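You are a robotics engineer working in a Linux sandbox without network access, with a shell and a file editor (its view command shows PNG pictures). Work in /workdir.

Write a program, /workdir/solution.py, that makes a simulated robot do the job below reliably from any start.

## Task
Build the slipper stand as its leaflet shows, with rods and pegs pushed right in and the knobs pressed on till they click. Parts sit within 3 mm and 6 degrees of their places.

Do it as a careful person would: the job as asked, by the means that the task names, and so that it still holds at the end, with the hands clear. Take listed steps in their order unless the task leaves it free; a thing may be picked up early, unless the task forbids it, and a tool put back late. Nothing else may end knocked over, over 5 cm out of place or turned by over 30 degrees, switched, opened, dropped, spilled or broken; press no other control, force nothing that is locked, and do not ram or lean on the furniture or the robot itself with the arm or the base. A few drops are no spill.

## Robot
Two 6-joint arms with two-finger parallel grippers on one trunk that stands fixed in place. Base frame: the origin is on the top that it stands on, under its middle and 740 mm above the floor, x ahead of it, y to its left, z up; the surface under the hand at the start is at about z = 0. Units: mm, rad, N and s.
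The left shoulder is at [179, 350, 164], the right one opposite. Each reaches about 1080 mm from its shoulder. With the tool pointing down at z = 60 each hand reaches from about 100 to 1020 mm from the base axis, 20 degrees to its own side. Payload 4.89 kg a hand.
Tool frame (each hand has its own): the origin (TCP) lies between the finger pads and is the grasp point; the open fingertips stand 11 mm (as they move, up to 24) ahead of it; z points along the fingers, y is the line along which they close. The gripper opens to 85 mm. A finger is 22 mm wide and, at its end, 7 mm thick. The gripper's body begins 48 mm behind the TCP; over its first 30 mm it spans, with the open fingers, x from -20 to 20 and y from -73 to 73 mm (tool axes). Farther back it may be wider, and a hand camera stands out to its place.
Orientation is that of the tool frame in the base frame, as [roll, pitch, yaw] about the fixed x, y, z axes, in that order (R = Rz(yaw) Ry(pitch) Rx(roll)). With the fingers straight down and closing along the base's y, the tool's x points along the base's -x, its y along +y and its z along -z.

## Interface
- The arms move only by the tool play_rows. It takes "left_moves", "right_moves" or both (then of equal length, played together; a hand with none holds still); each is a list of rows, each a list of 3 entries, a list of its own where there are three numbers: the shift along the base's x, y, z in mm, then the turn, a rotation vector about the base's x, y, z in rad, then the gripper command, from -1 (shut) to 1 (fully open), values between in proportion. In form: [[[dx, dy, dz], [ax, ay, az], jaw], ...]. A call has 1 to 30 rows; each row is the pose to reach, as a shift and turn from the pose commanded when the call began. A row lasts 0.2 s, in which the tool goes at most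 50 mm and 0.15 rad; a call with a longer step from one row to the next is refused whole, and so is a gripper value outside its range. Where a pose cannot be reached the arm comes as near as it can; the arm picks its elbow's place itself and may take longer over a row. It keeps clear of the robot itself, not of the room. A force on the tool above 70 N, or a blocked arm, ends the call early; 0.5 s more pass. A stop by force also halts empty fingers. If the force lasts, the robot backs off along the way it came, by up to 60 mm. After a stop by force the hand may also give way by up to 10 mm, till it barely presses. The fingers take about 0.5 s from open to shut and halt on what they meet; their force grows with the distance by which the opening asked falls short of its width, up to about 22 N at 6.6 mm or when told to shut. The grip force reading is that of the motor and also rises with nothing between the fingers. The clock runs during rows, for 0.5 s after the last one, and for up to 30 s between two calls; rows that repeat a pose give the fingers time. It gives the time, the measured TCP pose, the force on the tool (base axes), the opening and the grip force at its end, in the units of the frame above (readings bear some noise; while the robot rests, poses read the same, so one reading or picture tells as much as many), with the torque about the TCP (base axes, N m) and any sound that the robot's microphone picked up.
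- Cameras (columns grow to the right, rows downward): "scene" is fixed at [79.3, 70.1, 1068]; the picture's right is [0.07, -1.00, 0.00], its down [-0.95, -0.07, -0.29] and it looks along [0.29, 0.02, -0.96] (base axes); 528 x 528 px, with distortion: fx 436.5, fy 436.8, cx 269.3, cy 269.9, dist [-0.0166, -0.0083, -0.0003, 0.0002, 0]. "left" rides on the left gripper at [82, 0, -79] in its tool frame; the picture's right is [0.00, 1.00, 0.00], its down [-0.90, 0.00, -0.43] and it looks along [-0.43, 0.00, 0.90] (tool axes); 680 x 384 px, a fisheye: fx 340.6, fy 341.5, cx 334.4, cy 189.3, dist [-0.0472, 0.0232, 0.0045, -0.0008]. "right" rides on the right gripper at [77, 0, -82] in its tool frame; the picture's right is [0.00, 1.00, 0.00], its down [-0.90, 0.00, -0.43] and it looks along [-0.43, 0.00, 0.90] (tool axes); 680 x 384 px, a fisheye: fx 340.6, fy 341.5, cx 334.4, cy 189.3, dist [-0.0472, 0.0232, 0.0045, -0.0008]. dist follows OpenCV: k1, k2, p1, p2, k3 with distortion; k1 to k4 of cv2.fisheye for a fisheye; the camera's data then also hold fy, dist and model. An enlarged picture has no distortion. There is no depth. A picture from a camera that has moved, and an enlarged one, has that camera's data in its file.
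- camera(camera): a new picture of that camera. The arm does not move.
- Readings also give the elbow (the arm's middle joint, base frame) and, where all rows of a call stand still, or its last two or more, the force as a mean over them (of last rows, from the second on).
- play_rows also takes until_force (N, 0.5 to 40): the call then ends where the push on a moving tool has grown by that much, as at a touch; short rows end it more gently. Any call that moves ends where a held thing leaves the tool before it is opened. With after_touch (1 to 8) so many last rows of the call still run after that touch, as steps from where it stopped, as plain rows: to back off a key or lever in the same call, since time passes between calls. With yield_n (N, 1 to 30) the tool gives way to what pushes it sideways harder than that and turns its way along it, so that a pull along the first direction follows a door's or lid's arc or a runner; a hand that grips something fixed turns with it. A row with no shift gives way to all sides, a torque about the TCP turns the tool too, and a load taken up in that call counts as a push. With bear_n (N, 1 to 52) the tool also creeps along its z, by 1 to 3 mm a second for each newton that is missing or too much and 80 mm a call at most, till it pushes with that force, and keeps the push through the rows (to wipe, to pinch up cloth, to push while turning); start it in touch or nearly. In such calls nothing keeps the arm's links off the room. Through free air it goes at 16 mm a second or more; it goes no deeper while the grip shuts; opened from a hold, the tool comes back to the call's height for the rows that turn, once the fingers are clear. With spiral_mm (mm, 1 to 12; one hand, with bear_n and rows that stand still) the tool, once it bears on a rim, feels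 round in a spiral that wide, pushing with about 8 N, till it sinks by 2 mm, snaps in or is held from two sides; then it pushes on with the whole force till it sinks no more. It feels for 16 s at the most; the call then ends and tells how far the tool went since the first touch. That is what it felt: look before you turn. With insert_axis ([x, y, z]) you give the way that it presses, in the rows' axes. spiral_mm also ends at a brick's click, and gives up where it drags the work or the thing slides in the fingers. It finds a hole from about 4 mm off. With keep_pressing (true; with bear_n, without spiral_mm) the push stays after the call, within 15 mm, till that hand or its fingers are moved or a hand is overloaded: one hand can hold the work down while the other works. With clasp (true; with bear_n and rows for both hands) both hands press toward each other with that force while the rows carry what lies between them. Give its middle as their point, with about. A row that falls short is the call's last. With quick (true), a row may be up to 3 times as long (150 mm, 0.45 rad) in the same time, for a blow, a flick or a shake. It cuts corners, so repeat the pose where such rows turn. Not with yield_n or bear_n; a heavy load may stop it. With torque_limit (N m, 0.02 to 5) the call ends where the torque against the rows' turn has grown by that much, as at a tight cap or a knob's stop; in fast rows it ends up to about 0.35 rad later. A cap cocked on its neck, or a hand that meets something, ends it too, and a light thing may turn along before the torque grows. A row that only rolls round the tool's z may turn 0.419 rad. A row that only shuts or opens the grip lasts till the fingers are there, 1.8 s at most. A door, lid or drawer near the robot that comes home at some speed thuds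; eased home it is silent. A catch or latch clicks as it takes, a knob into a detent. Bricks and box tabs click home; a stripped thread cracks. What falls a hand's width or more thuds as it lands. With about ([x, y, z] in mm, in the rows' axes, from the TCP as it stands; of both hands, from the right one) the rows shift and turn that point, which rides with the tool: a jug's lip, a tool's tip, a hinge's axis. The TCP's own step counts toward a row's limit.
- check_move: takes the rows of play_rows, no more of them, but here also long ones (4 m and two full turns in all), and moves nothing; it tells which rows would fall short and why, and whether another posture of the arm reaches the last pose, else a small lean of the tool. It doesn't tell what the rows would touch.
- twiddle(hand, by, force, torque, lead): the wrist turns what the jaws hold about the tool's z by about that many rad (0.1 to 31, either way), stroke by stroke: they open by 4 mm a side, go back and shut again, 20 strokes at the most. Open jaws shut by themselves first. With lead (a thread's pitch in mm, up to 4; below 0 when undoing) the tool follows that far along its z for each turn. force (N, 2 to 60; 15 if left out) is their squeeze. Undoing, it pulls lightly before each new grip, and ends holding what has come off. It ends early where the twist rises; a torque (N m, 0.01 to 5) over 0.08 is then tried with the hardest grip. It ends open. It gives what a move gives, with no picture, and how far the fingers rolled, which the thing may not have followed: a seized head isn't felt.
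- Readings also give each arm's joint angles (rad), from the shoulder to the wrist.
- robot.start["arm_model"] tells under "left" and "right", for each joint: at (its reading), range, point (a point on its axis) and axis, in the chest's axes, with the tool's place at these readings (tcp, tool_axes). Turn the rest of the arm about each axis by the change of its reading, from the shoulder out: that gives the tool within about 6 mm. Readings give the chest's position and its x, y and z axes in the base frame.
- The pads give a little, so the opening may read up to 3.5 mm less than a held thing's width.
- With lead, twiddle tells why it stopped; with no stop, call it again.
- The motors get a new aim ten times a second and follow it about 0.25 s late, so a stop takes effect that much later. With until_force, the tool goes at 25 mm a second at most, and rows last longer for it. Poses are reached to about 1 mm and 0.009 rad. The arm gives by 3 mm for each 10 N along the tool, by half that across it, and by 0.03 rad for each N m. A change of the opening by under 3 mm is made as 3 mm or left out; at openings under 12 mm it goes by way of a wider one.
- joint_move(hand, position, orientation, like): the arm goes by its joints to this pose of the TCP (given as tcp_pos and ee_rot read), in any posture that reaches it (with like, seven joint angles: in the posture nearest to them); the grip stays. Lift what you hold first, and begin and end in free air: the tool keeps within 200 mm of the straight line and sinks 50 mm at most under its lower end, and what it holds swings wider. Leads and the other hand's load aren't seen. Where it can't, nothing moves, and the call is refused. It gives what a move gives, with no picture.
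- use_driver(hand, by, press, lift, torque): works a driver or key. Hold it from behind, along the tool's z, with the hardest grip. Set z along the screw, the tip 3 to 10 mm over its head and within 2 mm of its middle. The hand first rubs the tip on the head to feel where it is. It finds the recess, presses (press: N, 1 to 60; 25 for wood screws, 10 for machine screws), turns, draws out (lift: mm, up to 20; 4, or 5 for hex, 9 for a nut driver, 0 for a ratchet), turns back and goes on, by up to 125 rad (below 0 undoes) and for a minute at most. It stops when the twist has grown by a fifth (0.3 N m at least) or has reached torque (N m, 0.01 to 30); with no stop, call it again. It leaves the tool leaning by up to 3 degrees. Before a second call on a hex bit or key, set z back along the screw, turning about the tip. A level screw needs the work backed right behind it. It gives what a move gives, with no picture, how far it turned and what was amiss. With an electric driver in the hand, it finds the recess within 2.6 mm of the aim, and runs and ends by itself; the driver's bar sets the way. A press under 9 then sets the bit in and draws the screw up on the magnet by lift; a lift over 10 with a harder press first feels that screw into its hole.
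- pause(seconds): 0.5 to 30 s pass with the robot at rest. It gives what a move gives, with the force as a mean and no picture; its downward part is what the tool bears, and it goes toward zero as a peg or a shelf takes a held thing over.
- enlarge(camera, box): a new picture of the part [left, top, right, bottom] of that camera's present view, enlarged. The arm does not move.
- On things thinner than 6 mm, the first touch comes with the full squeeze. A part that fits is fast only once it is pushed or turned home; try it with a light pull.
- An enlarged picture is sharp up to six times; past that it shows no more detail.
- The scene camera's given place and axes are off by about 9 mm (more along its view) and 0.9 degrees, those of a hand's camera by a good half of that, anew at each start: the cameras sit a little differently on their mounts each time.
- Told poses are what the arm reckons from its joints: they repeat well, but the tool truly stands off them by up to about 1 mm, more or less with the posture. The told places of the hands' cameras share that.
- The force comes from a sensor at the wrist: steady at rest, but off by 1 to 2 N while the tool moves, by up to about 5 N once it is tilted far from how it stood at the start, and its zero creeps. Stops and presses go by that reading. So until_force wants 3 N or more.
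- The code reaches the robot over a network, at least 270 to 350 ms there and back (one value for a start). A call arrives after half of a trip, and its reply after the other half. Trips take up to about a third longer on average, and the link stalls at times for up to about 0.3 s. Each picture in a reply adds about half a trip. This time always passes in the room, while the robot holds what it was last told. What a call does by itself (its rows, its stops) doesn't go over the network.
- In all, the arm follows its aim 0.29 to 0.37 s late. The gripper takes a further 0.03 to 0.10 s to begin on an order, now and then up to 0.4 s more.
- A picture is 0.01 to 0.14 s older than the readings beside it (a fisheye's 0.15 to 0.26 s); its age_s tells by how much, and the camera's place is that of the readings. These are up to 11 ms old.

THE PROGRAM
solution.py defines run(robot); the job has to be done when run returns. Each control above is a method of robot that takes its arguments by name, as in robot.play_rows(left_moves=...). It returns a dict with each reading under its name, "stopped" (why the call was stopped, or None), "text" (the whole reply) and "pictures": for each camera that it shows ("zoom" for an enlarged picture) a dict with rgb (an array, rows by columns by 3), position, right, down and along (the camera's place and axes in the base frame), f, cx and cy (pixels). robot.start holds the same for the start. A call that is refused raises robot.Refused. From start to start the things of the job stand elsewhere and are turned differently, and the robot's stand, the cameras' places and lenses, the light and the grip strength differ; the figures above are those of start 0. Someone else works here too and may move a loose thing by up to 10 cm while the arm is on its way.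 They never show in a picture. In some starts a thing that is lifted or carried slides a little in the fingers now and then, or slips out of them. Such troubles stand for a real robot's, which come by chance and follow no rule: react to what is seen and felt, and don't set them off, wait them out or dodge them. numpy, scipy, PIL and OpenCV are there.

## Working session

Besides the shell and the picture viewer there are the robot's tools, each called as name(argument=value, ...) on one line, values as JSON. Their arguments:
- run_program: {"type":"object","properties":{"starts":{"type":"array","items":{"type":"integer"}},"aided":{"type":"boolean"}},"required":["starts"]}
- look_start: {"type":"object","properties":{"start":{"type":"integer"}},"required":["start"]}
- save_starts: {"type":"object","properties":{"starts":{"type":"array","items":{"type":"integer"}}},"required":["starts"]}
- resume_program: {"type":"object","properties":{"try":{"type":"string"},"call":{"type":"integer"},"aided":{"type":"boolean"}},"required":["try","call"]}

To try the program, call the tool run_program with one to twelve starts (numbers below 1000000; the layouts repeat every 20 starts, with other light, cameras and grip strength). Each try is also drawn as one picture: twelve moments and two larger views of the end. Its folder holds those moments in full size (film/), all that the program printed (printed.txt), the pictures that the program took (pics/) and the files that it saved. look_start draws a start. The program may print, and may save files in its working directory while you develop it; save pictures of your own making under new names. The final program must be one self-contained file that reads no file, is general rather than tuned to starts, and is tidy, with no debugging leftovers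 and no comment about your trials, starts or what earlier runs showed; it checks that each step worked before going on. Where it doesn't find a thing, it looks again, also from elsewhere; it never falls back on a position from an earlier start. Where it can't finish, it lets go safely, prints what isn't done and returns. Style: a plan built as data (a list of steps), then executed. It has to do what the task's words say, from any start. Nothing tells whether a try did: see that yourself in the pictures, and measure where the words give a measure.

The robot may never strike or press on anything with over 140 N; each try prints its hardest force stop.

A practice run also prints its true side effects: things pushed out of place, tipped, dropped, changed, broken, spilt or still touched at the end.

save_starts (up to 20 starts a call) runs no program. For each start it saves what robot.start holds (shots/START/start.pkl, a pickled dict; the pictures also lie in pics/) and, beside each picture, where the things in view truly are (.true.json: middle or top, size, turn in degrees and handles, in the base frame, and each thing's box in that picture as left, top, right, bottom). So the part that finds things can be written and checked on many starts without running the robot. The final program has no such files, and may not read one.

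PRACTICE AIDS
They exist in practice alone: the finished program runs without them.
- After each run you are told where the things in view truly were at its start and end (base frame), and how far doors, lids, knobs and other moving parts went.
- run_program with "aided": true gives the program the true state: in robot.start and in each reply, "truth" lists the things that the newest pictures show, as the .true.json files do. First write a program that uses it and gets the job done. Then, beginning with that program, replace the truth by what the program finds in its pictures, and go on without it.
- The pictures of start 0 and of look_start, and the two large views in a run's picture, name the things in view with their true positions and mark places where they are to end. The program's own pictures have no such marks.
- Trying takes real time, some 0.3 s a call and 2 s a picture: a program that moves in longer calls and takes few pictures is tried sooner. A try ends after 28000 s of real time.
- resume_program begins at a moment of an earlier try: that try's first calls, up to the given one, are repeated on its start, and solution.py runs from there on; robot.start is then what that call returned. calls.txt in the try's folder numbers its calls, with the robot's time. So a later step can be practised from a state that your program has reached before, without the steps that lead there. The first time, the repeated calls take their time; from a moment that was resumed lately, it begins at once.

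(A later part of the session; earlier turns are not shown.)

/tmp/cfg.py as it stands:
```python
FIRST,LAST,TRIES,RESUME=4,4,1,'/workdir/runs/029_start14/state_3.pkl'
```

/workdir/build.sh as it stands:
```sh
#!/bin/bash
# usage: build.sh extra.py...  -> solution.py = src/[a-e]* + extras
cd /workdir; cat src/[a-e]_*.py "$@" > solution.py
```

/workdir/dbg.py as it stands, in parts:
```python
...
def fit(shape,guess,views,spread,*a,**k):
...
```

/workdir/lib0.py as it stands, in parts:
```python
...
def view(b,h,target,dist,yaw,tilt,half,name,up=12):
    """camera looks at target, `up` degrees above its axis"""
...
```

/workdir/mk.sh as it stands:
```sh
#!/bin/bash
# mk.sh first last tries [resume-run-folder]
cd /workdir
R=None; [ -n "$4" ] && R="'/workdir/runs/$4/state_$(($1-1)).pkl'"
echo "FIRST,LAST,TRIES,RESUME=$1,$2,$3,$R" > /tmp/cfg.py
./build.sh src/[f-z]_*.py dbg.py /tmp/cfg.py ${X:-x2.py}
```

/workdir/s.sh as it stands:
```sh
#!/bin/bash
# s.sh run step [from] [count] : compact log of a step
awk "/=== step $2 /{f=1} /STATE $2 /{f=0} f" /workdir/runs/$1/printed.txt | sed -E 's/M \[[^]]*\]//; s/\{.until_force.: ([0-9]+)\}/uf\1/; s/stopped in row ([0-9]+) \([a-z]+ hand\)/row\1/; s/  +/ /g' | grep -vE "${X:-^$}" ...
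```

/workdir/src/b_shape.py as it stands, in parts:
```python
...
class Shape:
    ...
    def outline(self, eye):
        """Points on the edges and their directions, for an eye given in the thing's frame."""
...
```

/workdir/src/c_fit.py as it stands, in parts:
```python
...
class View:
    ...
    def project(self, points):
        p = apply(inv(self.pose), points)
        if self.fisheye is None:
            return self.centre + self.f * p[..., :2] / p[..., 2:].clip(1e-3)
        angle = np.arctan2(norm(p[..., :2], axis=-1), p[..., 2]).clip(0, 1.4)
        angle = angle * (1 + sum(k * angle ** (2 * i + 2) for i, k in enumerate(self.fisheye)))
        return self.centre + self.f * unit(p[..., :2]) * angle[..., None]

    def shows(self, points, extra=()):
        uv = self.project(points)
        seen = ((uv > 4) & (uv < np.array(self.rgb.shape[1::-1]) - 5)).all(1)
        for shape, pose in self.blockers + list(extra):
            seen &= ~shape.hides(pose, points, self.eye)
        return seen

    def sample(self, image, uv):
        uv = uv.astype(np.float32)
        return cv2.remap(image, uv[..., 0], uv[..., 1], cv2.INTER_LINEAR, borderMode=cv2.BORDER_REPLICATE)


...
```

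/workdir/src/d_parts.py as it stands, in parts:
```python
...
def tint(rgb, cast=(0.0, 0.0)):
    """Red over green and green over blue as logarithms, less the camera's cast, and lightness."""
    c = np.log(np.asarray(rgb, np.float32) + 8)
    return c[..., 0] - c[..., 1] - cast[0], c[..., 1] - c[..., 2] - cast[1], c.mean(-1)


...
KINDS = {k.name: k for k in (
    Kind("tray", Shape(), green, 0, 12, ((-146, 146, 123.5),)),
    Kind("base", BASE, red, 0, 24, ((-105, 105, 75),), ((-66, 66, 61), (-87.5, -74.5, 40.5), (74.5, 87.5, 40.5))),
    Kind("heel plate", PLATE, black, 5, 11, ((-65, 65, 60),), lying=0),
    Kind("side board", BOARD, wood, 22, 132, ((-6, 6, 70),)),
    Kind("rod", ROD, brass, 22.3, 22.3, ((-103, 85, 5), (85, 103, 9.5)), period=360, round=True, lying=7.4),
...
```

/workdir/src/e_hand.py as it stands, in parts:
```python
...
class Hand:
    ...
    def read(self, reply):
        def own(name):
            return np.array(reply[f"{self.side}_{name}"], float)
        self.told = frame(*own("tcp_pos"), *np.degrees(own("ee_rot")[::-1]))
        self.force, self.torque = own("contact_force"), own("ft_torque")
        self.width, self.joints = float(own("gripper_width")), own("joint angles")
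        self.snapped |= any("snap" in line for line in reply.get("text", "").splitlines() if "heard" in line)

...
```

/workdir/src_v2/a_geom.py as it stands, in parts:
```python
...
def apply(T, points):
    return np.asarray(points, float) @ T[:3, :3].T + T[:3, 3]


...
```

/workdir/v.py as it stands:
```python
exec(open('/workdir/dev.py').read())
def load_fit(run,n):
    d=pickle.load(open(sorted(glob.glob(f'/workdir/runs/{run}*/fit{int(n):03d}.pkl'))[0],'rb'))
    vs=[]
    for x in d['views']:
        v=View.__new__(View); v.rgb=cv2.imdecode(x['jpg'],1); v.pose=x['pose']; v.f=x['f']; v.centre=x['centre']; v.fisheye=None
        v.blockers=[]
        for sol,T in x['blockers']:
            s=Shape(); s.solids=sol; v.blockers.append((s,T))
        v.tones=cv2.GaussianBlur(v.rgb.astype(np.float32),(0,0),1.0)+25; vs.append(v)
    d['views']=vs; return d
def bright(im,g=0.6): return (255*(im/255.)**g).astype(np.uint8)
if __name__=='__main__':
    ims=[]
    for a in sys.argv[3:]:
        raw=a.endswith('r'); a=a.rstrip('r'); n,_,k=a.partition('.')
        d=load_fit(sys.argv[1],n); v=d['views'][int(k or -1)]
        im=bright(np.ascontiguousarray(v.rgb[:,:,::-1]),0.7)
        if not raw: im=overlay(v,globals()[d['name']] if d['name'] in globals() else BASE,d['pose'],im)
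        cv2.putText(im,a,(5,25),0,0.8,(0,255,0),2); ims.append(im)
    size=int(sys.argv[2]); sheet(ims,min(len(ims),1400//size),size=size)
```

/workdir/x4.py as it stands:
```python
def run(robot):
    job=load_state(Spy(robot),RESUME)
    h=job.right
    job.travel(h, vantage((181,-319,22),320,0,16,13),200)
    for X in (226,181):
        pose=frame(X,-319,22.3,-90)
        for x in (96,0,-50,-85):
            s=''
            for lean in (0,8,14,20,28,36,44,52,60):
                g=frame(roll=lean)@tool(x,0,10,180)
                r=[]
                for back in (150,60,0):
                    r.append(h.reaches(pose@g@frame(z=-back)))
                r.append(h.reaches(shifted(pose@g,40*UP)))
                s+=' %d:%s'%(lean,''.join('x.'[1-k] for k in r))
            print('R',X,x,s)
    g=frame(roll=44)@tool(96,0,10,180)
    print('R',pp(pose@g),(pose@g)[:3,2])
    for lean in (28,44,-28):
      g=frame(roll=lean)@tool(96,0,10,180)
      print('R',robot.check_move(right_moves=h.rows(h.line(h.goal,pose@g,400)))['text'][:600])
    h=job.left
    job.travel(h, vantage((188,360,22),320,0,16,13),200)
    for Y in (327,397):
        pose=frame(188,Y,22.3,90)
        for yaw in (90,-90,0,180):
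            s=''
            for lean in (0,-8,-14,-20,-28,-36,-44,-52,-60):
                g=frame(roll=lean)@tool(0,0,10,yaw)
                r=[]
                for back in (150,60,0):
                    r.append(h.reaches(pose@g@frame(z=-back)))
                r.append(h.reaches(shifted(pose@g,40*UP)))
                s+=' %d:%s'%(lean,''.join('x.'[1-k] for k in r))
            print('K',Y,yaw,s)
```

resume_program(try="029_start14", call=144)

```text
start 14: the program ran to its end; ended at 471 s after 581 calls; force stops 0; side effects: none; picture: runs/030_start14/film.png
truly, at the start (base frame, mm): slipper stand base middle [186.0, -14.0, 12.0], turned -102.0 degrees; heel plate middle [313.0, 254.0, 20.0], turned -90.0 degrees; cross rail middle [319.0, -295.0, 19.0], turned 90.0 degrees; slipper sign middle [361.0, -256.0, 22.0], turned -90.0 degrees; side board middle [307.0, 427.0, 86.0], turned -90.0 degrees; brass rod middle [180.0, -318.0, 22.0], turned 0.0 degrees; locking peg middle [188.0, 234.0, 22.0], turned -179.0 degrees; side board middle [307.0, 366.0, 86.0], turned -90.0 degrees; brass rod middle [225.0, -318.0, 22.0], turned 0.0 degrees; locking peg middle [361.0, -396.0, 22.0], turned -172.0 degrees; rod knob middle [188.0, 397.0, 22.0], turned 0.0 degrees; rod knob middle [188.0, 327.0, 22.0], turned 0.0 degrees; slipper stand leaflet middle [495.0, 0.0, 133.0], turned -90.0 degrees; rod tray middle [273.0, -316.0, 10.0], turned -90.0 degrees
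truly, at the end (base frame, mm): slipper stand base middle [285.0, 3.0, 12.0], turned -89.0 degrees; heel plate middle [285.0, 3.0, 33.0], turned -89.0 degrees; cross rail middle [319.0, -295.0, 19.0], turned 90.0 degrees; slipper sign middle [361.0, -256.0, 22.0], turned -90.0 degrees; side board middle [284.0, 84.0, 88.0], turned -89.0 degrees; brass rod middle [180.0, -318.0, 22.0], turned 0.0 degrees; locking peg middle [188.0, 234.0, 22.0], turned -180.0 degrees; side board middle [286.0, -78.0, 88.0], turned -89.0 degrees; brass rod middle [225.0, -318.0, 22.0], turned 0.0 degrees; locking peg middle [361.0, -396.0, 22.0], turned -172.0 degrees; rod knob middle [188.0, 397.0, 22.0], turned 0.0 degrees; rod knob middle [188.0, 327.0, 22.0], turned 0.0 degrees; board tray middle [272.0, 315.0, 11.0], turned -90.0 degrees; rod tray middle [273.0, -316.0, 10.0], turned -90.0 degrees; slipper stand leaflet middle [495.0, 0.0, 133.0], turned -90.0 degrees
   #145 r n4  [251.4, -319.6, 242.0] F [-1.2, 0.0, 0.4] M [0.03, -0.13, 0.01] w 85.2 
R 226 96  0:.... 8:.... 14:.... 20:.... 28:.... 36:.... 44:.... 52:.... 60:....
R 226 0  0:.... 8:.... 14:.... 20:.... 28:.... 36:.... 44:.... 52:.... 60:....
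R 226 -50  0:xx.x 8:xx.. 14:.... 20:.... 28:x... 36:.... 44:.... 52:.... 60:....
R 226 -85  0:xxxx 8:xx.x 14:x... 20:x... 28:x... 36:x... 44:x... 52:x... 60:x...
R 181 96  0:.... 8:.... 14:.... 20:.... 28:.... 36:.... 44:.... 52:.... 60:....
R 181 0  0:.... 8:.... 14:.... 20:.... 28:.... 36:.... 44:.... 52:.... 60:....
R 181 -50  0:.... 8:.... 14:.... 20:.... 28:.... 36:.... 44:.... 52:x... 60:x...
R 181 -85  0:xx.x 8:xx.. 14:x... 20:x... 28:x... 36:x... 44:x... 52:x... 60:x...
R (174.1 -415.0 29.5|y-90.0 p0.0 r-136.0) [ 0.69  0.   -0.72]
R right hand would fall short: row 8, 9, 10, 11, 12, 13, 14, 15, 16 (row 8: the arm would meet the robot's body; short by 12.0 mm and 0.087 rad; no clear posture reaches the last pose from here)
R right hand would fall short: row 10, 11, 12, 13, 14, 15, 16, 17, 18 (row 10: the arm would meet the robot's body; short by 14.0 mm and 0.105 rad; no clear posture reaches the last pose from here)
R right hand would fall short: row 6, 7, 8, 9, 10, 11, 12, 13, 14, 15, 16 (row 6: the arm would meet the robot's body; short by 10.0 mm and 0.07 rad; no clear posture reaches the last pose from here)
   #434 l n9  [258.6, 362.5, 241.8] F [0.2, -1.6, 0.3] M [0.21, 0.02, -0.03] w 85.2 
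K 327 90  0:.... -8:.... -14:.... -20:.... -28:.... -36:.... -44:.... -52:.... -60:....
K 327 -90  0:.... -8:.... -14:.... -20:.... -28:.... -36:.... -44:.... -52:.... -60:....
K 327 0  0:.... -8:.... -14:.... -20:.... -28:.... -36:.... -44:.... -52:.... -60:....
K 327 180  0:.... -8:.... -14:.... -20:.... -28:.... -36:.... -44:.... -52:.... -60:....
K 397 90  0:.... -8:.... -14:.... -20:.... -28:.... -36:.... -44:.... -52:.... -60:....
K 397 -90  0:.... -8:.... -14:.... -20:.... -28:.... -36:.... -44:.... -52:.... -60:....
K 397 0  0:.... -8:.... -14:.... -20:.... -28:.... -36:.... -44:.... -52:.... -60:....
K 397 180  0:.... -8:.... -14:.... -20:.... -28:.... -36:.... -44:.... -52:.... -60:....
```

```bash
cd /workdir && sed -i 's/for lean in (0,8,14,20,28,36,44,52,60)/for lean in (-8,-14,-20,-28,-36,-44,-52,-60)/; s/for lean in (0,-8,-14,-20,-28,-36,-44,-52,-60)/for lean in (8,14,20,28,36,44,52,60)/; s/for lean in (28,44,-28)/for lean in (-28,-44,-52)/; s/for x in (96,0,-50,-85)/for x in (96,0)/; s/for yaw in (90,-90,0,180)/for yaw in (90,-90)/' x4.py && X=x4.py ./mk.sh 4 4 1 029_start14
```

```text
(no output)
```

resume_program(try="029_start14", call=144)

```text
start 14: the program ran to its end; ended at 355 s after 261 calls; force stops 0; side effects: none; picture: runs/031_start14/film.png
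truly, at the start (base frame, mm): slipper stand base middle [186.0, -14.0, 12.0], turned -102.0 degrees; heel plate middle [313.0, 254.0, 20.0], turned -90.0 degrees; cross rail middle [319.0, -295.0, 19.0], turned 90.0 degrees; slipper sign middle [361.0, -256.0, 22.0], turned -90.0 degrees; side board middle [307.0, 427.0, 86.0], turned -90.0 degrees; brass rod middle [180.0, -318.0, 22.0], turned 0.0 degrees; locking peg middle [188.0, 234.0, 22.0], turned -179.0 degrees; side board middle [307.0, 366.0, 86.0], turned -90.0 degrees; brass rod middle [225.0, -318.0, 22.0], turned 0.0 degrees; locking peg middle [361.0, -396.0, 22.0], turned -172.0 degrees; rod knob middle [188.0, 397.0, 22.0], turned 0.0 degrees; rod knob middle [188.0, 327.0, 22.0], turned 0.0 degrees; slipper stand leaflet middle [495.0, 0.0, 133.0], turned -90.0 degrees; rod tray middle [273.0, -316.0, 10.0], turned -90.0 degrees
truly, at the end (base frame, mm): slipper stand base middle [285.0, 3.0, 12.0], turned -89.0 degrees; heel plate middle [285.0, 3.0, 33.0], turned -89.0 degrees; cross rail middle [319.0, -295.0, 19.0], turned 90.0 degrees; slipper sign middle [361.0, -256.0, 22.0], turned -90.0 degrees; side board middle [284.0, 84.0, 88.0], turned -89.0 degrees; brass rod middle [180.0, -318.0, 22.0], turned 0.0 degrees; locking peg middle [188.0, 234.0, 22.0], turned -180.0 degrees; side board middle [286.0, -78.0, 88.0], turned -89.0 degrees; brass rod middle [225.0, -318.0, 22.0], turned 0.0 degrees; locking peg middle [361.0, -396.0, 22.0], turned -172.0 degrees; rod knob middle [188.0, 397.0, 22.0], turned 0.0 degrees; rod knob middle [188.0, 327.0, 22.0], turned 0.0 degrees; rod tray middle [273.0, -316.0, 10.0], turned -90.0 degrees; board tray middle [272.0, 315.0, 11.0], turned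 -90.0 degrees; slipper stand leaflet middle [495.0, 0.0, 133.0], turned -90.0 degrees
   #145 r n4  [251.4, -319.6, 242.2] F [-1.2, 0.0, 0.4] M [0.03, -0.13, 0.01] w 85.2 
R 226 96  -8:x... -14:x... -20:xx.. -28:xx.. -36:xx.. -44:xx.. -52:xx.. -60:xx..
R 226 0  -8:x... -14:xxx. -20:xxxx -28:xxxx -36:xxxx -44:xxxx -52:xxxx -60:xxxx
R 181 96  -8:.... -14:.... -20:x... -28:x... -36:x... -44:x... -52:xx.. -60:xx..
R 181 0  -8:.... -14:x... -20:x... -28:x... -36:xx.. -44:xx.. -52:xx.. -60:xx..
R (174.1 -415.0 29.5|y-90.0 p0.0 r-136.0) [ 0.69  0.   -0.72]
R right hand would fall short: row 6, 7, 8, 9, 10, 11, 12, 13, 14, 15, 16 (row 6: the arm would meet the robot's body; short by 10.0 mm and 0.07 rad; no clear posture reaches the last pose from here)
R right hand would fall short: row 6, 7, 8, 9, 10, 11, 12, 13, 14, 15, 16, 17, 18 (row 6: the arm would meet the robot's body; short by 8.0 mm and 0.052 rad; no clear posture reaches the last pose from here; it does with the tool turned by [0.0, 0.524, 0.0] rad about the base axes)
R right hand would fall short: row 6, 7, 8, 9, 10, 11, 12, 13, 14, 15, 16, 17, 18 (row 6: the arm would meet the robot's body; short by 9.0 mm and 0.07 rad; no clear posture reaches the last pose from here; it does with the tool turned by [-0.227, 0.367, 0.297] rad about the base axes)
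   #274 l n9  [258.6, 362.7, 242.0] F [0.2, -0.7, 0.2] M [0.08, 0.03, 0.0] w 85.2 
K 327 90  8:.... 14:x... 20:x... 28:xx.. 36:xx.x 44:xxxx 52:xxxx 60:.xxx
K 327 -90  8:x... 14:x... 20:xx.. 28:xx.. 36:xxxx 44:xxxx 52:xxxx 60:xxxx
K 397 90  8:.... 14:.... 20:x... 28:x... 36:xx.. 44:xxxx 52:xxxx 60:xxxx
K 397 -90  8:.... 14:x... 20:xx.. 28:xxxx 36:xxxx 44:xxxx 52:xxxx 60:xxxx
```

```bash
cd /workdir && grep -E "fit.*ROD" runs/029_start14/printed.txt | head -3; n=$(grep -E "fit.*ROD" runs/029_start14/printed.txt | head -1 | sed -E 's/ *fit0*([0-9]+).*/\1/'); python v.py 029_start14 680 $n.0r $n.1r
```

```text
   fit080 ROD (180.7 -318.0 22.6|y-90.1 p-0.1 r0.0) 0.56
   fit081 ROD (180.6 -317.9 22.2|y-90.0 p-0.6 r-0.0) 0.53
   fit082 ROD (180.5 -317.9 21.9|y-89.9 p-0.8 r-0.0) 0.52
```

View /tmp/m.png

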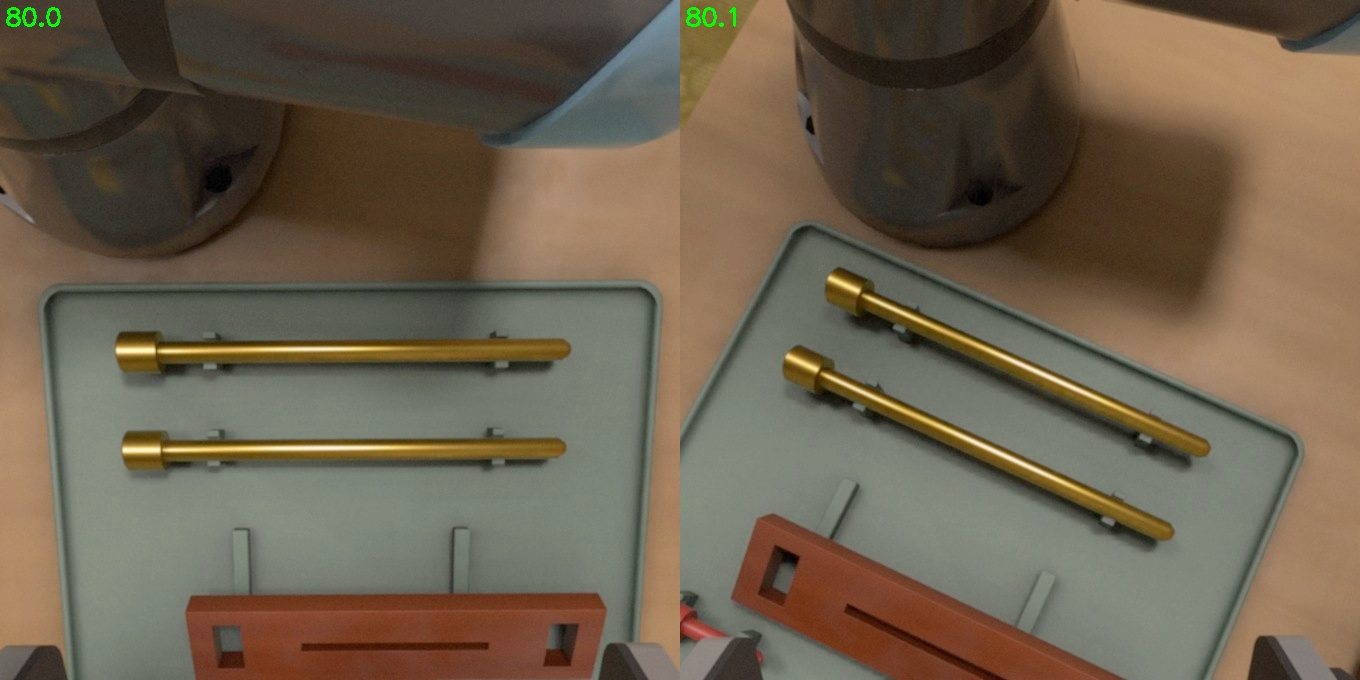

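```bash
cd /workdir && for s in 1 8; do echo "== $s"; X='fit|label|cal' W=170 ./s.sh 029_start$s 0 1 200 | grep -E "uf20|slid|TROUBLE|pivot" | head -24; done
```

```text
== 1
pivot [313.5 29.4] 24.49934597424655 -61.37128727070552
 #31 r n7 uf20 [367.9, 0.2, 42.1] F [6.1, -4.9, 0.7] w 17.7 row5: TOUCH
TROUBLE the right hand was stopped: row5: the force on the tool changed by as much as was asked; the commanded pose now lies on the row's line, as far along as the tool g
pivot [313.5 29.4] 24.49933203501478 -61.312731496193464
TROUBLE the base is not where it was
pivot [313.5 29.4] 24.499716372918137 -65.52014213850231
 #84 r n10 uf20 [401.0, -4.3, 42.3] F [-7.9, 1.5, 0.6] w 17.7 
slid (310.7 28.6 0.0|y-20.4 p0.0 r0.0) for (313.5 29.4 0.0|y-20.7 p0.0 r0.0) held (98.7 1.3 42.7|y-90.3 p0.0 r-180.0)
 #86 r n3 uf20 [392.5, -29.4, 42.4] F [-2.0, -0.3, 0.2] w 19.6 
slid (310.5 20.6 0.0|y-31.5 p0.0 r0.0) for (313.5 29.4 0.0|y-37.1 p0.0 r0.0) held (96.2 0.6 42.7|y-95.9 p0.0 r-180.0)
 #88 r n3 uf20 [371.2, -47.7, 42.5] F [0.2, -1.6, 0.7] w 23.7 
slid (302.6 19.2 0.0|y-43.8 p0.0 r0.0) for (313.5 29.4 0.0|y-53.5 p0.0 r0.0) held (95.7 -0.7 42.7|y-105.6 p0.0 r-180.0)
 #90 r n4 uf20 [345.6, -60.6, 42.5] F [-1.4, 2.0, 1.4] w 23.9 
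slid (311.9 28.9 0.0|y-69.0 p0.0 r0.0) for (313.5 29.4 0.0|y-69.9 p0.0 r0.0) held (95.8 -0.5 42.7|y-106.5 p0.0 r-180.0)
 #92 r n3 uf20 [318.3, -66.0, 42.4] F [-3.0, -0.1, 0.0] w 25.3 
slid (309.2 29.4 0.0|y-84.0 p0.0 r0.0) for (313.5 29.4 0.0|y-86.3 p0.0 r0.0) held (96.2 0.0 42.7|y-108.8 p0.0 r180.0)
 #94 r n8 uf20 [335.9, -67.6, 42.6] F [0.9, -2.3, 1.3] w 23.7 row3: TOUCH
TROUBLE the right hand was stopped: row3: the force on the tool changed by as much as was asked; the commanded pose now lies on the row's line, as far along as the tool g
pivot [393.32 34.63] 25.24728886879117 0.08408972626889977
 #123 r n6 uf20 [396.5, -61.8, 41.7] F [-5.3, -1.3, 0.5] w 19.1 
slid (376.4 31.5 0.0|y-79.9 p0.0 r0.0) for (393.3 34.6 0.0|y-86.3 p0.0 r0.0) held (95.6 6.4 42.7|y-96.5 p0.0 r-180.0)
 #125 r n1 uf20 [402.5, -60.9, 41.7] F [-8.3, -2.2, 0.7] w 19.6 
slid (392.2 33.9 0.0|y-85.5 p0.0 r0.0) for (393.3 34.6 0.0|y-86.3 p0.0 r0.0) held (95.0 6.3 42.7|y-97.2 p0.0 r-180.0)
 #127 r n1 uf20 [409.4, -68.9, 42.1] F [-7.3, 3.5, 2.4] w 19.1 
== 8
pivot [356.16 107.14] 27.05 -116.61476606693954
 #33 r n8 uf20 [442.8, 140.8, 43.1] F [-10.2, 0.0, 3.4] w 17.7 
slid (352.8 108.0 0.0|y20.2 p0.0 r0.0) for (356.2 107.1 0.0|y20.6 p0.0 r0.0) held (99.2 -1.4 42.7|y-89.6 p0.0 r180.0)
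 #35 r n3 uf20 [454.8, 107.7, 43.0] F [-0.1, 0.8, -0.7] w 17.9 
slid (359.2 100.5 0.0|y4.4 p0.0 r0.0) for (356.2 107.1 0.0|y1.2 p0.0 r0.0) held (96.4 -0.0 42.7|y-92.8 p0.0 r-180.0)
 #37 r n3 uf20 [447.1, 76.5, 42.4] F [0.0, 0.1, -0.1] w 20.7 
slid (353.3 96.8 0.0|y-12.0 p0.0 r0.0) for (356.2 107.1 0.0|y-18.3 p0.0 r0.0) held (96.4 0.2 42.7|y-99.1 p0.0 r-180.0)
 #39 r n4 uf20 [431.8, 48.4, 42.1] F [-1.0, -1.4, -0.8] w 19.6 
slid (357.8 109.7 0.0|y-39.7 p0.0 r0.0) for (356.2 107.1 0.0|y-37.7 p0.0 r0.0) held (96.7 0.6 42.7|y-97.0 p0.0 r-180.0)
 #41 r n3 uf20 [408.8, 26.7, 42.0] F [-0.6, 0.3, -0.4] w 20.5 
slid (354.9 106.5 0.0|y-55.8 p0.0 r0.0) for (356.2 107.1 0.0|y-57.1 p0.0 r0.0) held (96.9 -0.1 42.7|y-98.3 p0.0 r180.0)
 #43 r n3 uf20 [378.1, 13.2, 42.0] F [-2.4, -2.0, 2.7] w 20.0 
slid (357.2 107.4 0.0|y-77.1 p0.0 r0.0) for (356.2 107.1 0.0|y-76.6 p0.0 r0.0) held (96.9 -0.2 42.7|y-97.8 p0.0 r-180.0)
 #45 r n3 uf20 [344.9, 11.3, 42.0] F [-0.7, 3.3, -0.5] w 20.7 
slid (353.0 107.5 0.0|y-94.4 p0.0 r0.0) for (356.2 107.1 0.0|y-96.0 p0.0 r0.0) held (97.0 0.3 42.7|y-99.3 p0.0 r-180.0)
 #47 r n4 uf20 [347.3, 11.2, 42.2] F [1.4, 0.0, -0.1] w 19.1 row2: TOUCH
TROUBLE the right hand was stopped: row2: the force on the tool changed by as much as was asked; the commanded pose now lies on the row's line, as far along as the tool g
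pivot [395.95 102.95] 27.45 1.271926236555089
 #76 r n4 uf20 [381.2, 7.6, 42.0] F [-7.2, 0.7, -0.7] w 17.9 
slid (388.0 104.5 0.0|y-94.3 p0.0 r0.0) for (395.9 103.0 0.0|y-97.3 p0.0 r0.0) held (97.1 3.0 42.7|y-93.0 p0.0 r-180.0)
 #78 r n1 uf20 [386.6, 6.5, 41.8] F [-4.9, 1.4, 0.0] w 18.4 
slid (395.1 103.1 0.0|y-95.5 p0.0 r0.0) for (395.9 103.0 0.0|y-96.0 p0.0 r0.0) held (97.2 2.9 42.7|y-93.5 p0.0 r-180.0)
 #80 r n1 uf20 [391.0, 5.8, 41.7] F [-6.3, 1.3, 0.0] w 18.4 
slid (400.8 102.2 0.0|y-96.1 p0.0 r0.0) for (400.9 102.4 0.0|y-96.0 p0.0 r0.0) held (97.0 3.1 42.7|y-93.4 p0.0 r-180.0)
```

```bash
cd /workdir && cat > t10.py <<'E'
import re,sys
sys.argv=['x']; exec(open('v.py').read().split("if __name__")[0])
from collections import defaultdict
def coloured(kind, view, pose, cast):
    x0, x1, half = kind.outline[-1]
    points = apply(pose, [(x, y, kind.level - kind.rest) for x in np.linspace(x0, x1, 11)[2:-2] for y in (-half / 2, 0, half / 2)])
    points = points[view.shows(points)]
    if not len(points): return -1
    a, b, light = tint(view.sample(view.rgb, view.project(points[None])), cast)
    return kind.colour(a, b, light - np.median(tint(view.rgb[::8, ::8])[2])).mean()
R=defaultdict(list)
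for run in sorted(glob.glob('runs/02[789]_*')):
    st=sorted(glob.glob(run+'/state_*.pkl'))
    if not st: continue
    try: cast=pickle.load(open(st[-1],'rb'))[0]['cast']
    except Exception as e: print(run,e); continue
    last=None; hand='right'
    for l in open(run+'/printed.txt'):
        m=re.match(r'\s+fit(\d+)',l)
        if m: last=int(m.group(1))
        m=re.match(r'\s+#\d+ ([lr]) ',l)
        if m: hand={'l':'left','r':'right'}[m.group(1)]
        if l.startswith('is '):
            title=l[3:l.index('(')].strip(); share=float(l.split()[-1])
            kind=[k for k in KINDS if k in title or title in k][-1]
            d=load_fit(run[5:]+'/../'+run[5:],last) if False else load_fit(run[5:]+'/.' ,last)
            R[kind].append((round(float(coloured(KINDS[kind],d['views'][0],d['guess'],cast[hand])),2),share,run[5:].replace('_start','_'),last))
for k,v in R.items():
    v.sort(); print(k,len(v),'median',v[len(v)//2][0],v[:14 if k in('peg','knob') else 4])
    if k=='peg': print('   lowshare',sorted(v,key=lambda t:t[1])[:16])
E
sed -i "s#runs/{run}\*/fit#runs/{run}/fit#" v.py; sed -i "s#f'/workdir/runs/{run}/fit#f'/workdir/runs/{run}/fit#" v.py; python t10.py
```

```text
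runs/028_start1 Ran out of input
runs/028_start14 Ran out of input
runs/028_start5 Ran out of input
runs/028_start8 Ran out of input
heel plate 23 median 1.0 [(0.78, 0.56, '027_12', 76), (0.88, 0.97, '027_9', 219), (0.91, 0.75, '027_4', 206), (0.92, 0.81, '027_13', 58)]
side board 73 median 1.0 [(0.91, 0.66, '027_5', 226), (0.97, 0.9, '027_5', 223), (1.0, 0.73, '027_11', 213), (1.0, 0.73, '029_1', 141)]
rod 42 median 0.95 [(0.59, 1.0, '027_15', 203), (0.67, 0.88, '027_4', 210), (0.67, 0.95, '027_10', 221), (0.69, 0.9, '027_9', 224)]
knob 43 median 0.8 [(0.46, 0.81, '027_10', 224), (0.49, 0.5, '027_9', 167), (0.49, 0.7, '027_13', 151), (0.49, 0.81, '027_10', 253), (0.5, 0.74, '027_4', 153), (0.54, 0.81, '027_4', 213), (0.55, 0.74, '027_11', 158), (0.55, 0.88, '027_7', 255), (0.55, 0.88, '027_9', 227), (0.56, 0.65, '027_5', 190), (0.56, 0.68, '029_8', 263), (0.57, 0.45, '027_6', 321), (0.57, 0.47, '027_15', 147), (0.57, 0.64, '029_1', 227)]
cross rail 21 median 1.0 [(0.52, 0.83, '027_4', 217), (0.52, 0.83, '029_8', 266), (0.52, 0.88, '027_15', 209), (0.52, 0.89, '027_5', 281)]
peg 78 median 0.99 [(0.0, 0.28, '029_1', 262), (0.0, 0.28, '029_1', 280), (0.0, 0.28, '029_5', 209), (0.0, 0.29, '029_5', 212), (0.0, 0.31, '029_1', 297), (0.0, 0.33, '029_1', 314), (0.0, 0.35, '029_1', 265), (0.0, 0.35, '029_1', 319), (0.0, 0.35, '029_5', 206), (0.0, 0.38, '029_1', 322), (0.0, 0.39, '029_1', 285), (0.0, 0.4, '029_1', 291), (0.0, 0.4, '029_1', 300), (0.0, 0.43, '029_1', 303)]
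   lowshare [(0.0, 0.28, '029_1', 262), (0.0, 0.28, '029_1', 280), (0.0, 0.28, '029_5', 209), (0.0, 0.29, '029_5', 212), (0.0, 0.31, '029_1', 297), (0.0, 0.33, '029_1', 314), (0.0, 0.35, '029_1', 265), (0.0, 0.35, '029_1', 319), (0.0, 0.35, '029_5', 206), (0.0, 0.38, '029_1', 322), (0.0, 0.39, '029_1', 285), (0.0, 0.4, '029_1', 291), (0.0, 0.4, '029_1', 300), (0.0, 0.43, '029_1', 303), (0.0, 0.44, '029_1', 311), (0.0, 0.45, '029_1', 308)]
sign 21 median 0.97 [(0.67, 0.59, '027_15', 195), (0.67, 0.74, '027_15', 215), (0.76, 0.88, '027_10', 239), (0.77, 0.69, '027_10', 236)]
```

```bash
cd /workdir && X='^zzz' W=150 ./s.sh 029_start5 11 1 400 | sed -n '28,120p' | grep -vE "^ fit.*PEG~" | head -70
```

```text
part (-106.3 -0.2 153.1|y-179.8 p-0.3 r-8.0) 16.3
 #499 l n3 [348.5, 180.1, 166.0] F [-0.3, -0.8, 0.2] w 27.3 heard: thud
 #500 l n2 [348.6, 180.3, 226.2] F [-0.7, -0.9, -0.2] w 27.3 
 #501 l n3 [353.4, 226.9, 194.3] F [0.4, -0.2, 0.9] w 0.0 
 #502 l n5 uf5 [353.2, 227.0, 169.4] F [-0.9, -0.3, -0.1] w 0.0 
 #503 l n10 uf4 [351.2, 198.9, 169.3] F [-0.5, -0.5, -0.2] w 0.0 
prop (-130.8 0.0 169.3|y179.8 p-0.2 r179.8)
 #504 l n3 [351.4, 209.2, 239.4] F [0.2, -0.8, -0.4] w 0.0 
 #505 l n14 [295.2, 72.5, 303.2] F [-0.5, -0.7, 0.3] w 85.3 
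 fit204 BASE~ (342.0 70.2 0.1|y-95.0 p0.0 r0.0) 0.91
 fit206 PEG (351.6 159.5 153.9|y85.0 p-0.0 r0.0) 0.31
is left peg (0.3 0.0 0.1|y0.1 p0.0 r0.0) 0.35
 #507 l n5 [305.7, 96.9, 303.1] F [0.0, -1.3, 0.5] w 85.3 
 fit207 BASE~ (341.7 70.3 0.0|y-95.0 p0.0 r0.0) 0.90
 fit209 PEG (349.2 158.7 152.6|y85.1 p-0.0 r-0.0) 0.28
is left peg (-0.8 -0.2 0.0|y0.0 p-0.0 r-0.0) 0.28
 #509 l n7 [297.3, 57.6, 302.5] F [-0.3, -0.6, 0.4] w 85.3 
 fit210 BASE~ (341.8 70.2 0.2|y-95.1 p0.0 r0.0) 0.97
 fit212 PEG (351.3 171.5 153.8|y84.9 p0.1 r-0.0) 0.35
is left peg (0.7 -0.1 0.3|y-0.1 p-0.0 r0.0) 0.29
 #511 l n6 [408.4, 69.2, 422.1] F [-0.8, -0.6, -0.7] w 85.3 
found peg [(0.68, '(350.8 230.7 22.3|y-89.6 p0.0 r0.0)'), (0.51, '(322.3 -78.3 22.3|y77.9 p0.0 r0.0)'), (0.44, '(331.3 -0.3 22.3|y-89.6 p0.0 r0.0)'), 
 #513 l n6 [354.9, 229.1, 254.0] F [-0.6, -1.1, 0.2] w 85.3 
 #515 l n6 [415.3, 198.3, 241.4] F [-1.1, 0.0, -0.3] w 85.3 
 fit213 PEG (350.4 234.7 19.2|y-88.6 p0.0 r0.0) 0.46
 fit214 PEG (350.2 235.1 13.4|y-88.9 p3.2 r0.0) 0.45
 fit215 PEG (350.3 235.2 12.1|y-89.4 p2.8 r0.0) 0.47
 fit216 PEG (350.2 235.1 14.3|y-88.8 p3.6 r0.0) 0.47
 fit217 PEG (350.4 234.7 18.6|y-88.5 p0.6 r0.0) 0.52
left peg: the peg is not in its seat
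TROUBLE the peg is not in its seat
=== step 11 left peg
 #519 l n7 [416.6, 386.6, 422.3] F [-0.6, -1.4, -0.4] w 85.3 
found peg [(0.74, '(350.0 236.5 22.3|y-89.6 p0.0 r0.0)')]
 #521 l n6 [354.4, 235.9, 253.4] F [0.6, -0.9, 0.0] w 85.3 
 #523 l n6 [415.2, 203.7, 240.9] F [-0.9, 0.2, -0.4] w 85.3 
 fit218 PEG (350.2 234.5 19.0|y-88.7 p0.0 r0.0) 0.36
 fit219 PEG (350.0 234.7 13.5|y-89.1 p1.5 r0.0) 0.41
 fit220 PEG (349.9 234.8 12.3|y-88.7 p2.8 r0.0) 0.41
 fit221 PEG (350.0 234.7 14.7|y-89.1 p4.8 r0.0) 0.45
 fit222 PEG (350.1 234.5 18.0|y-88.8 p0.3 r0.0) 0.43
 #525 l n7 [417.0, 386.6, 422.7] F [-0.8, -0.7, -1.0] w 85.3 
found peg [(0.74, '(350.0 236.5 22.3|y-89.6 p0.0 r0.0)')]
 #527 l n6 [354.7, 235.3, 253.2] F [0.2, -0.6, 0.0] w 85.3 
 #529 l n6 [415.4, 203.7, 242.0] F [-0.2, -0.2, -0.6] w 85.3 
 fit223 PEG (349.5 234.5 18.9|y-90.9 p-0.0 r0.0) 0.52
 fit224 PEG (350.1 234.9 13.0|y-88.7 p2.6 r0.0) 0.42
 fit225 PEG (350.1 234.9 12.4|y-88.9 p2.4 r0.0) 0.44
 fit226 PEG (350.2 234.7 15.0|y-88.8 p3.5 r0.0) 0.36
 fit227 PEG (350.0 234.5 17.8|y-89.6 p0.0 r-0.0) 0.52
grip (6.5 0.0 14.8|y-0.0 p0.0 r180.0) 347
 #532 l n20 [348.2, 226.4, 81.5] F [0.5, -1.6, 8.7] w 27.5 
 fit228 PEG (352.5 236.1 18.9|y-90.5 p0.0 r0.0) 0.38
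left peg: the peg is not where it was
TROUBLE the peg is not where it was
 #536 l n3 [348.3, 226.4, 81.1] F [-0.4, -1.2, 1.1] w 35.7 
 #537 l n20 uf15 [347.1, 226.6, 197.9] F [-0.3, -1.3, -0.2] w 35.7 
 #538 l n5 uf15 [347.1, 226.8, 227.1] F [-0.8, -0.9, -0.6] w 35.7 
=== step 11 left peg
 #539 l n16 [416.7, 386.6, 422.1] F [-0.5, -1.0, -0.7] w 35.7 
found peg [(0.75, '(350.0 236.5 22.3|y-89.6 p0.0 r0.0)')]
 #541 l n6 [354.2, 235.6, 253.1] F [-0.6, -0.7, 0.5] w 35.7 
 #543 l n6 [415.2, 204.2, 241.3] F [-0.8, 0.2, -0.9] w 35.7 
 fit229 PEG (350.4 234.5 19.0|y-88.9 p-0.0 r-0.0) 0.31
 fit230 PEG (350.3 234.9 13.1|y-88.7 p2.8 r0.0) 0.37
 fit231 PEG (350.3 234.8 12.4|y-88.6 p2.2 r0.0) 0.42
 fit232 PEG (350.3 234.8 14.4|y-88.6 p2.1 r0.0) 0.33
 fit233 PEG (350.5 234.7 17.2|y-88.7 p1.7 r0.0) 0.31
 #545 l n7 [416.2, 386.5, 422.6] F [-0.4, -0.4, -1.2] w 35.7 
found peg [(0.75, '(350.0 236.5 22.3|y-89.6 p0.0 r0.0)')]
```

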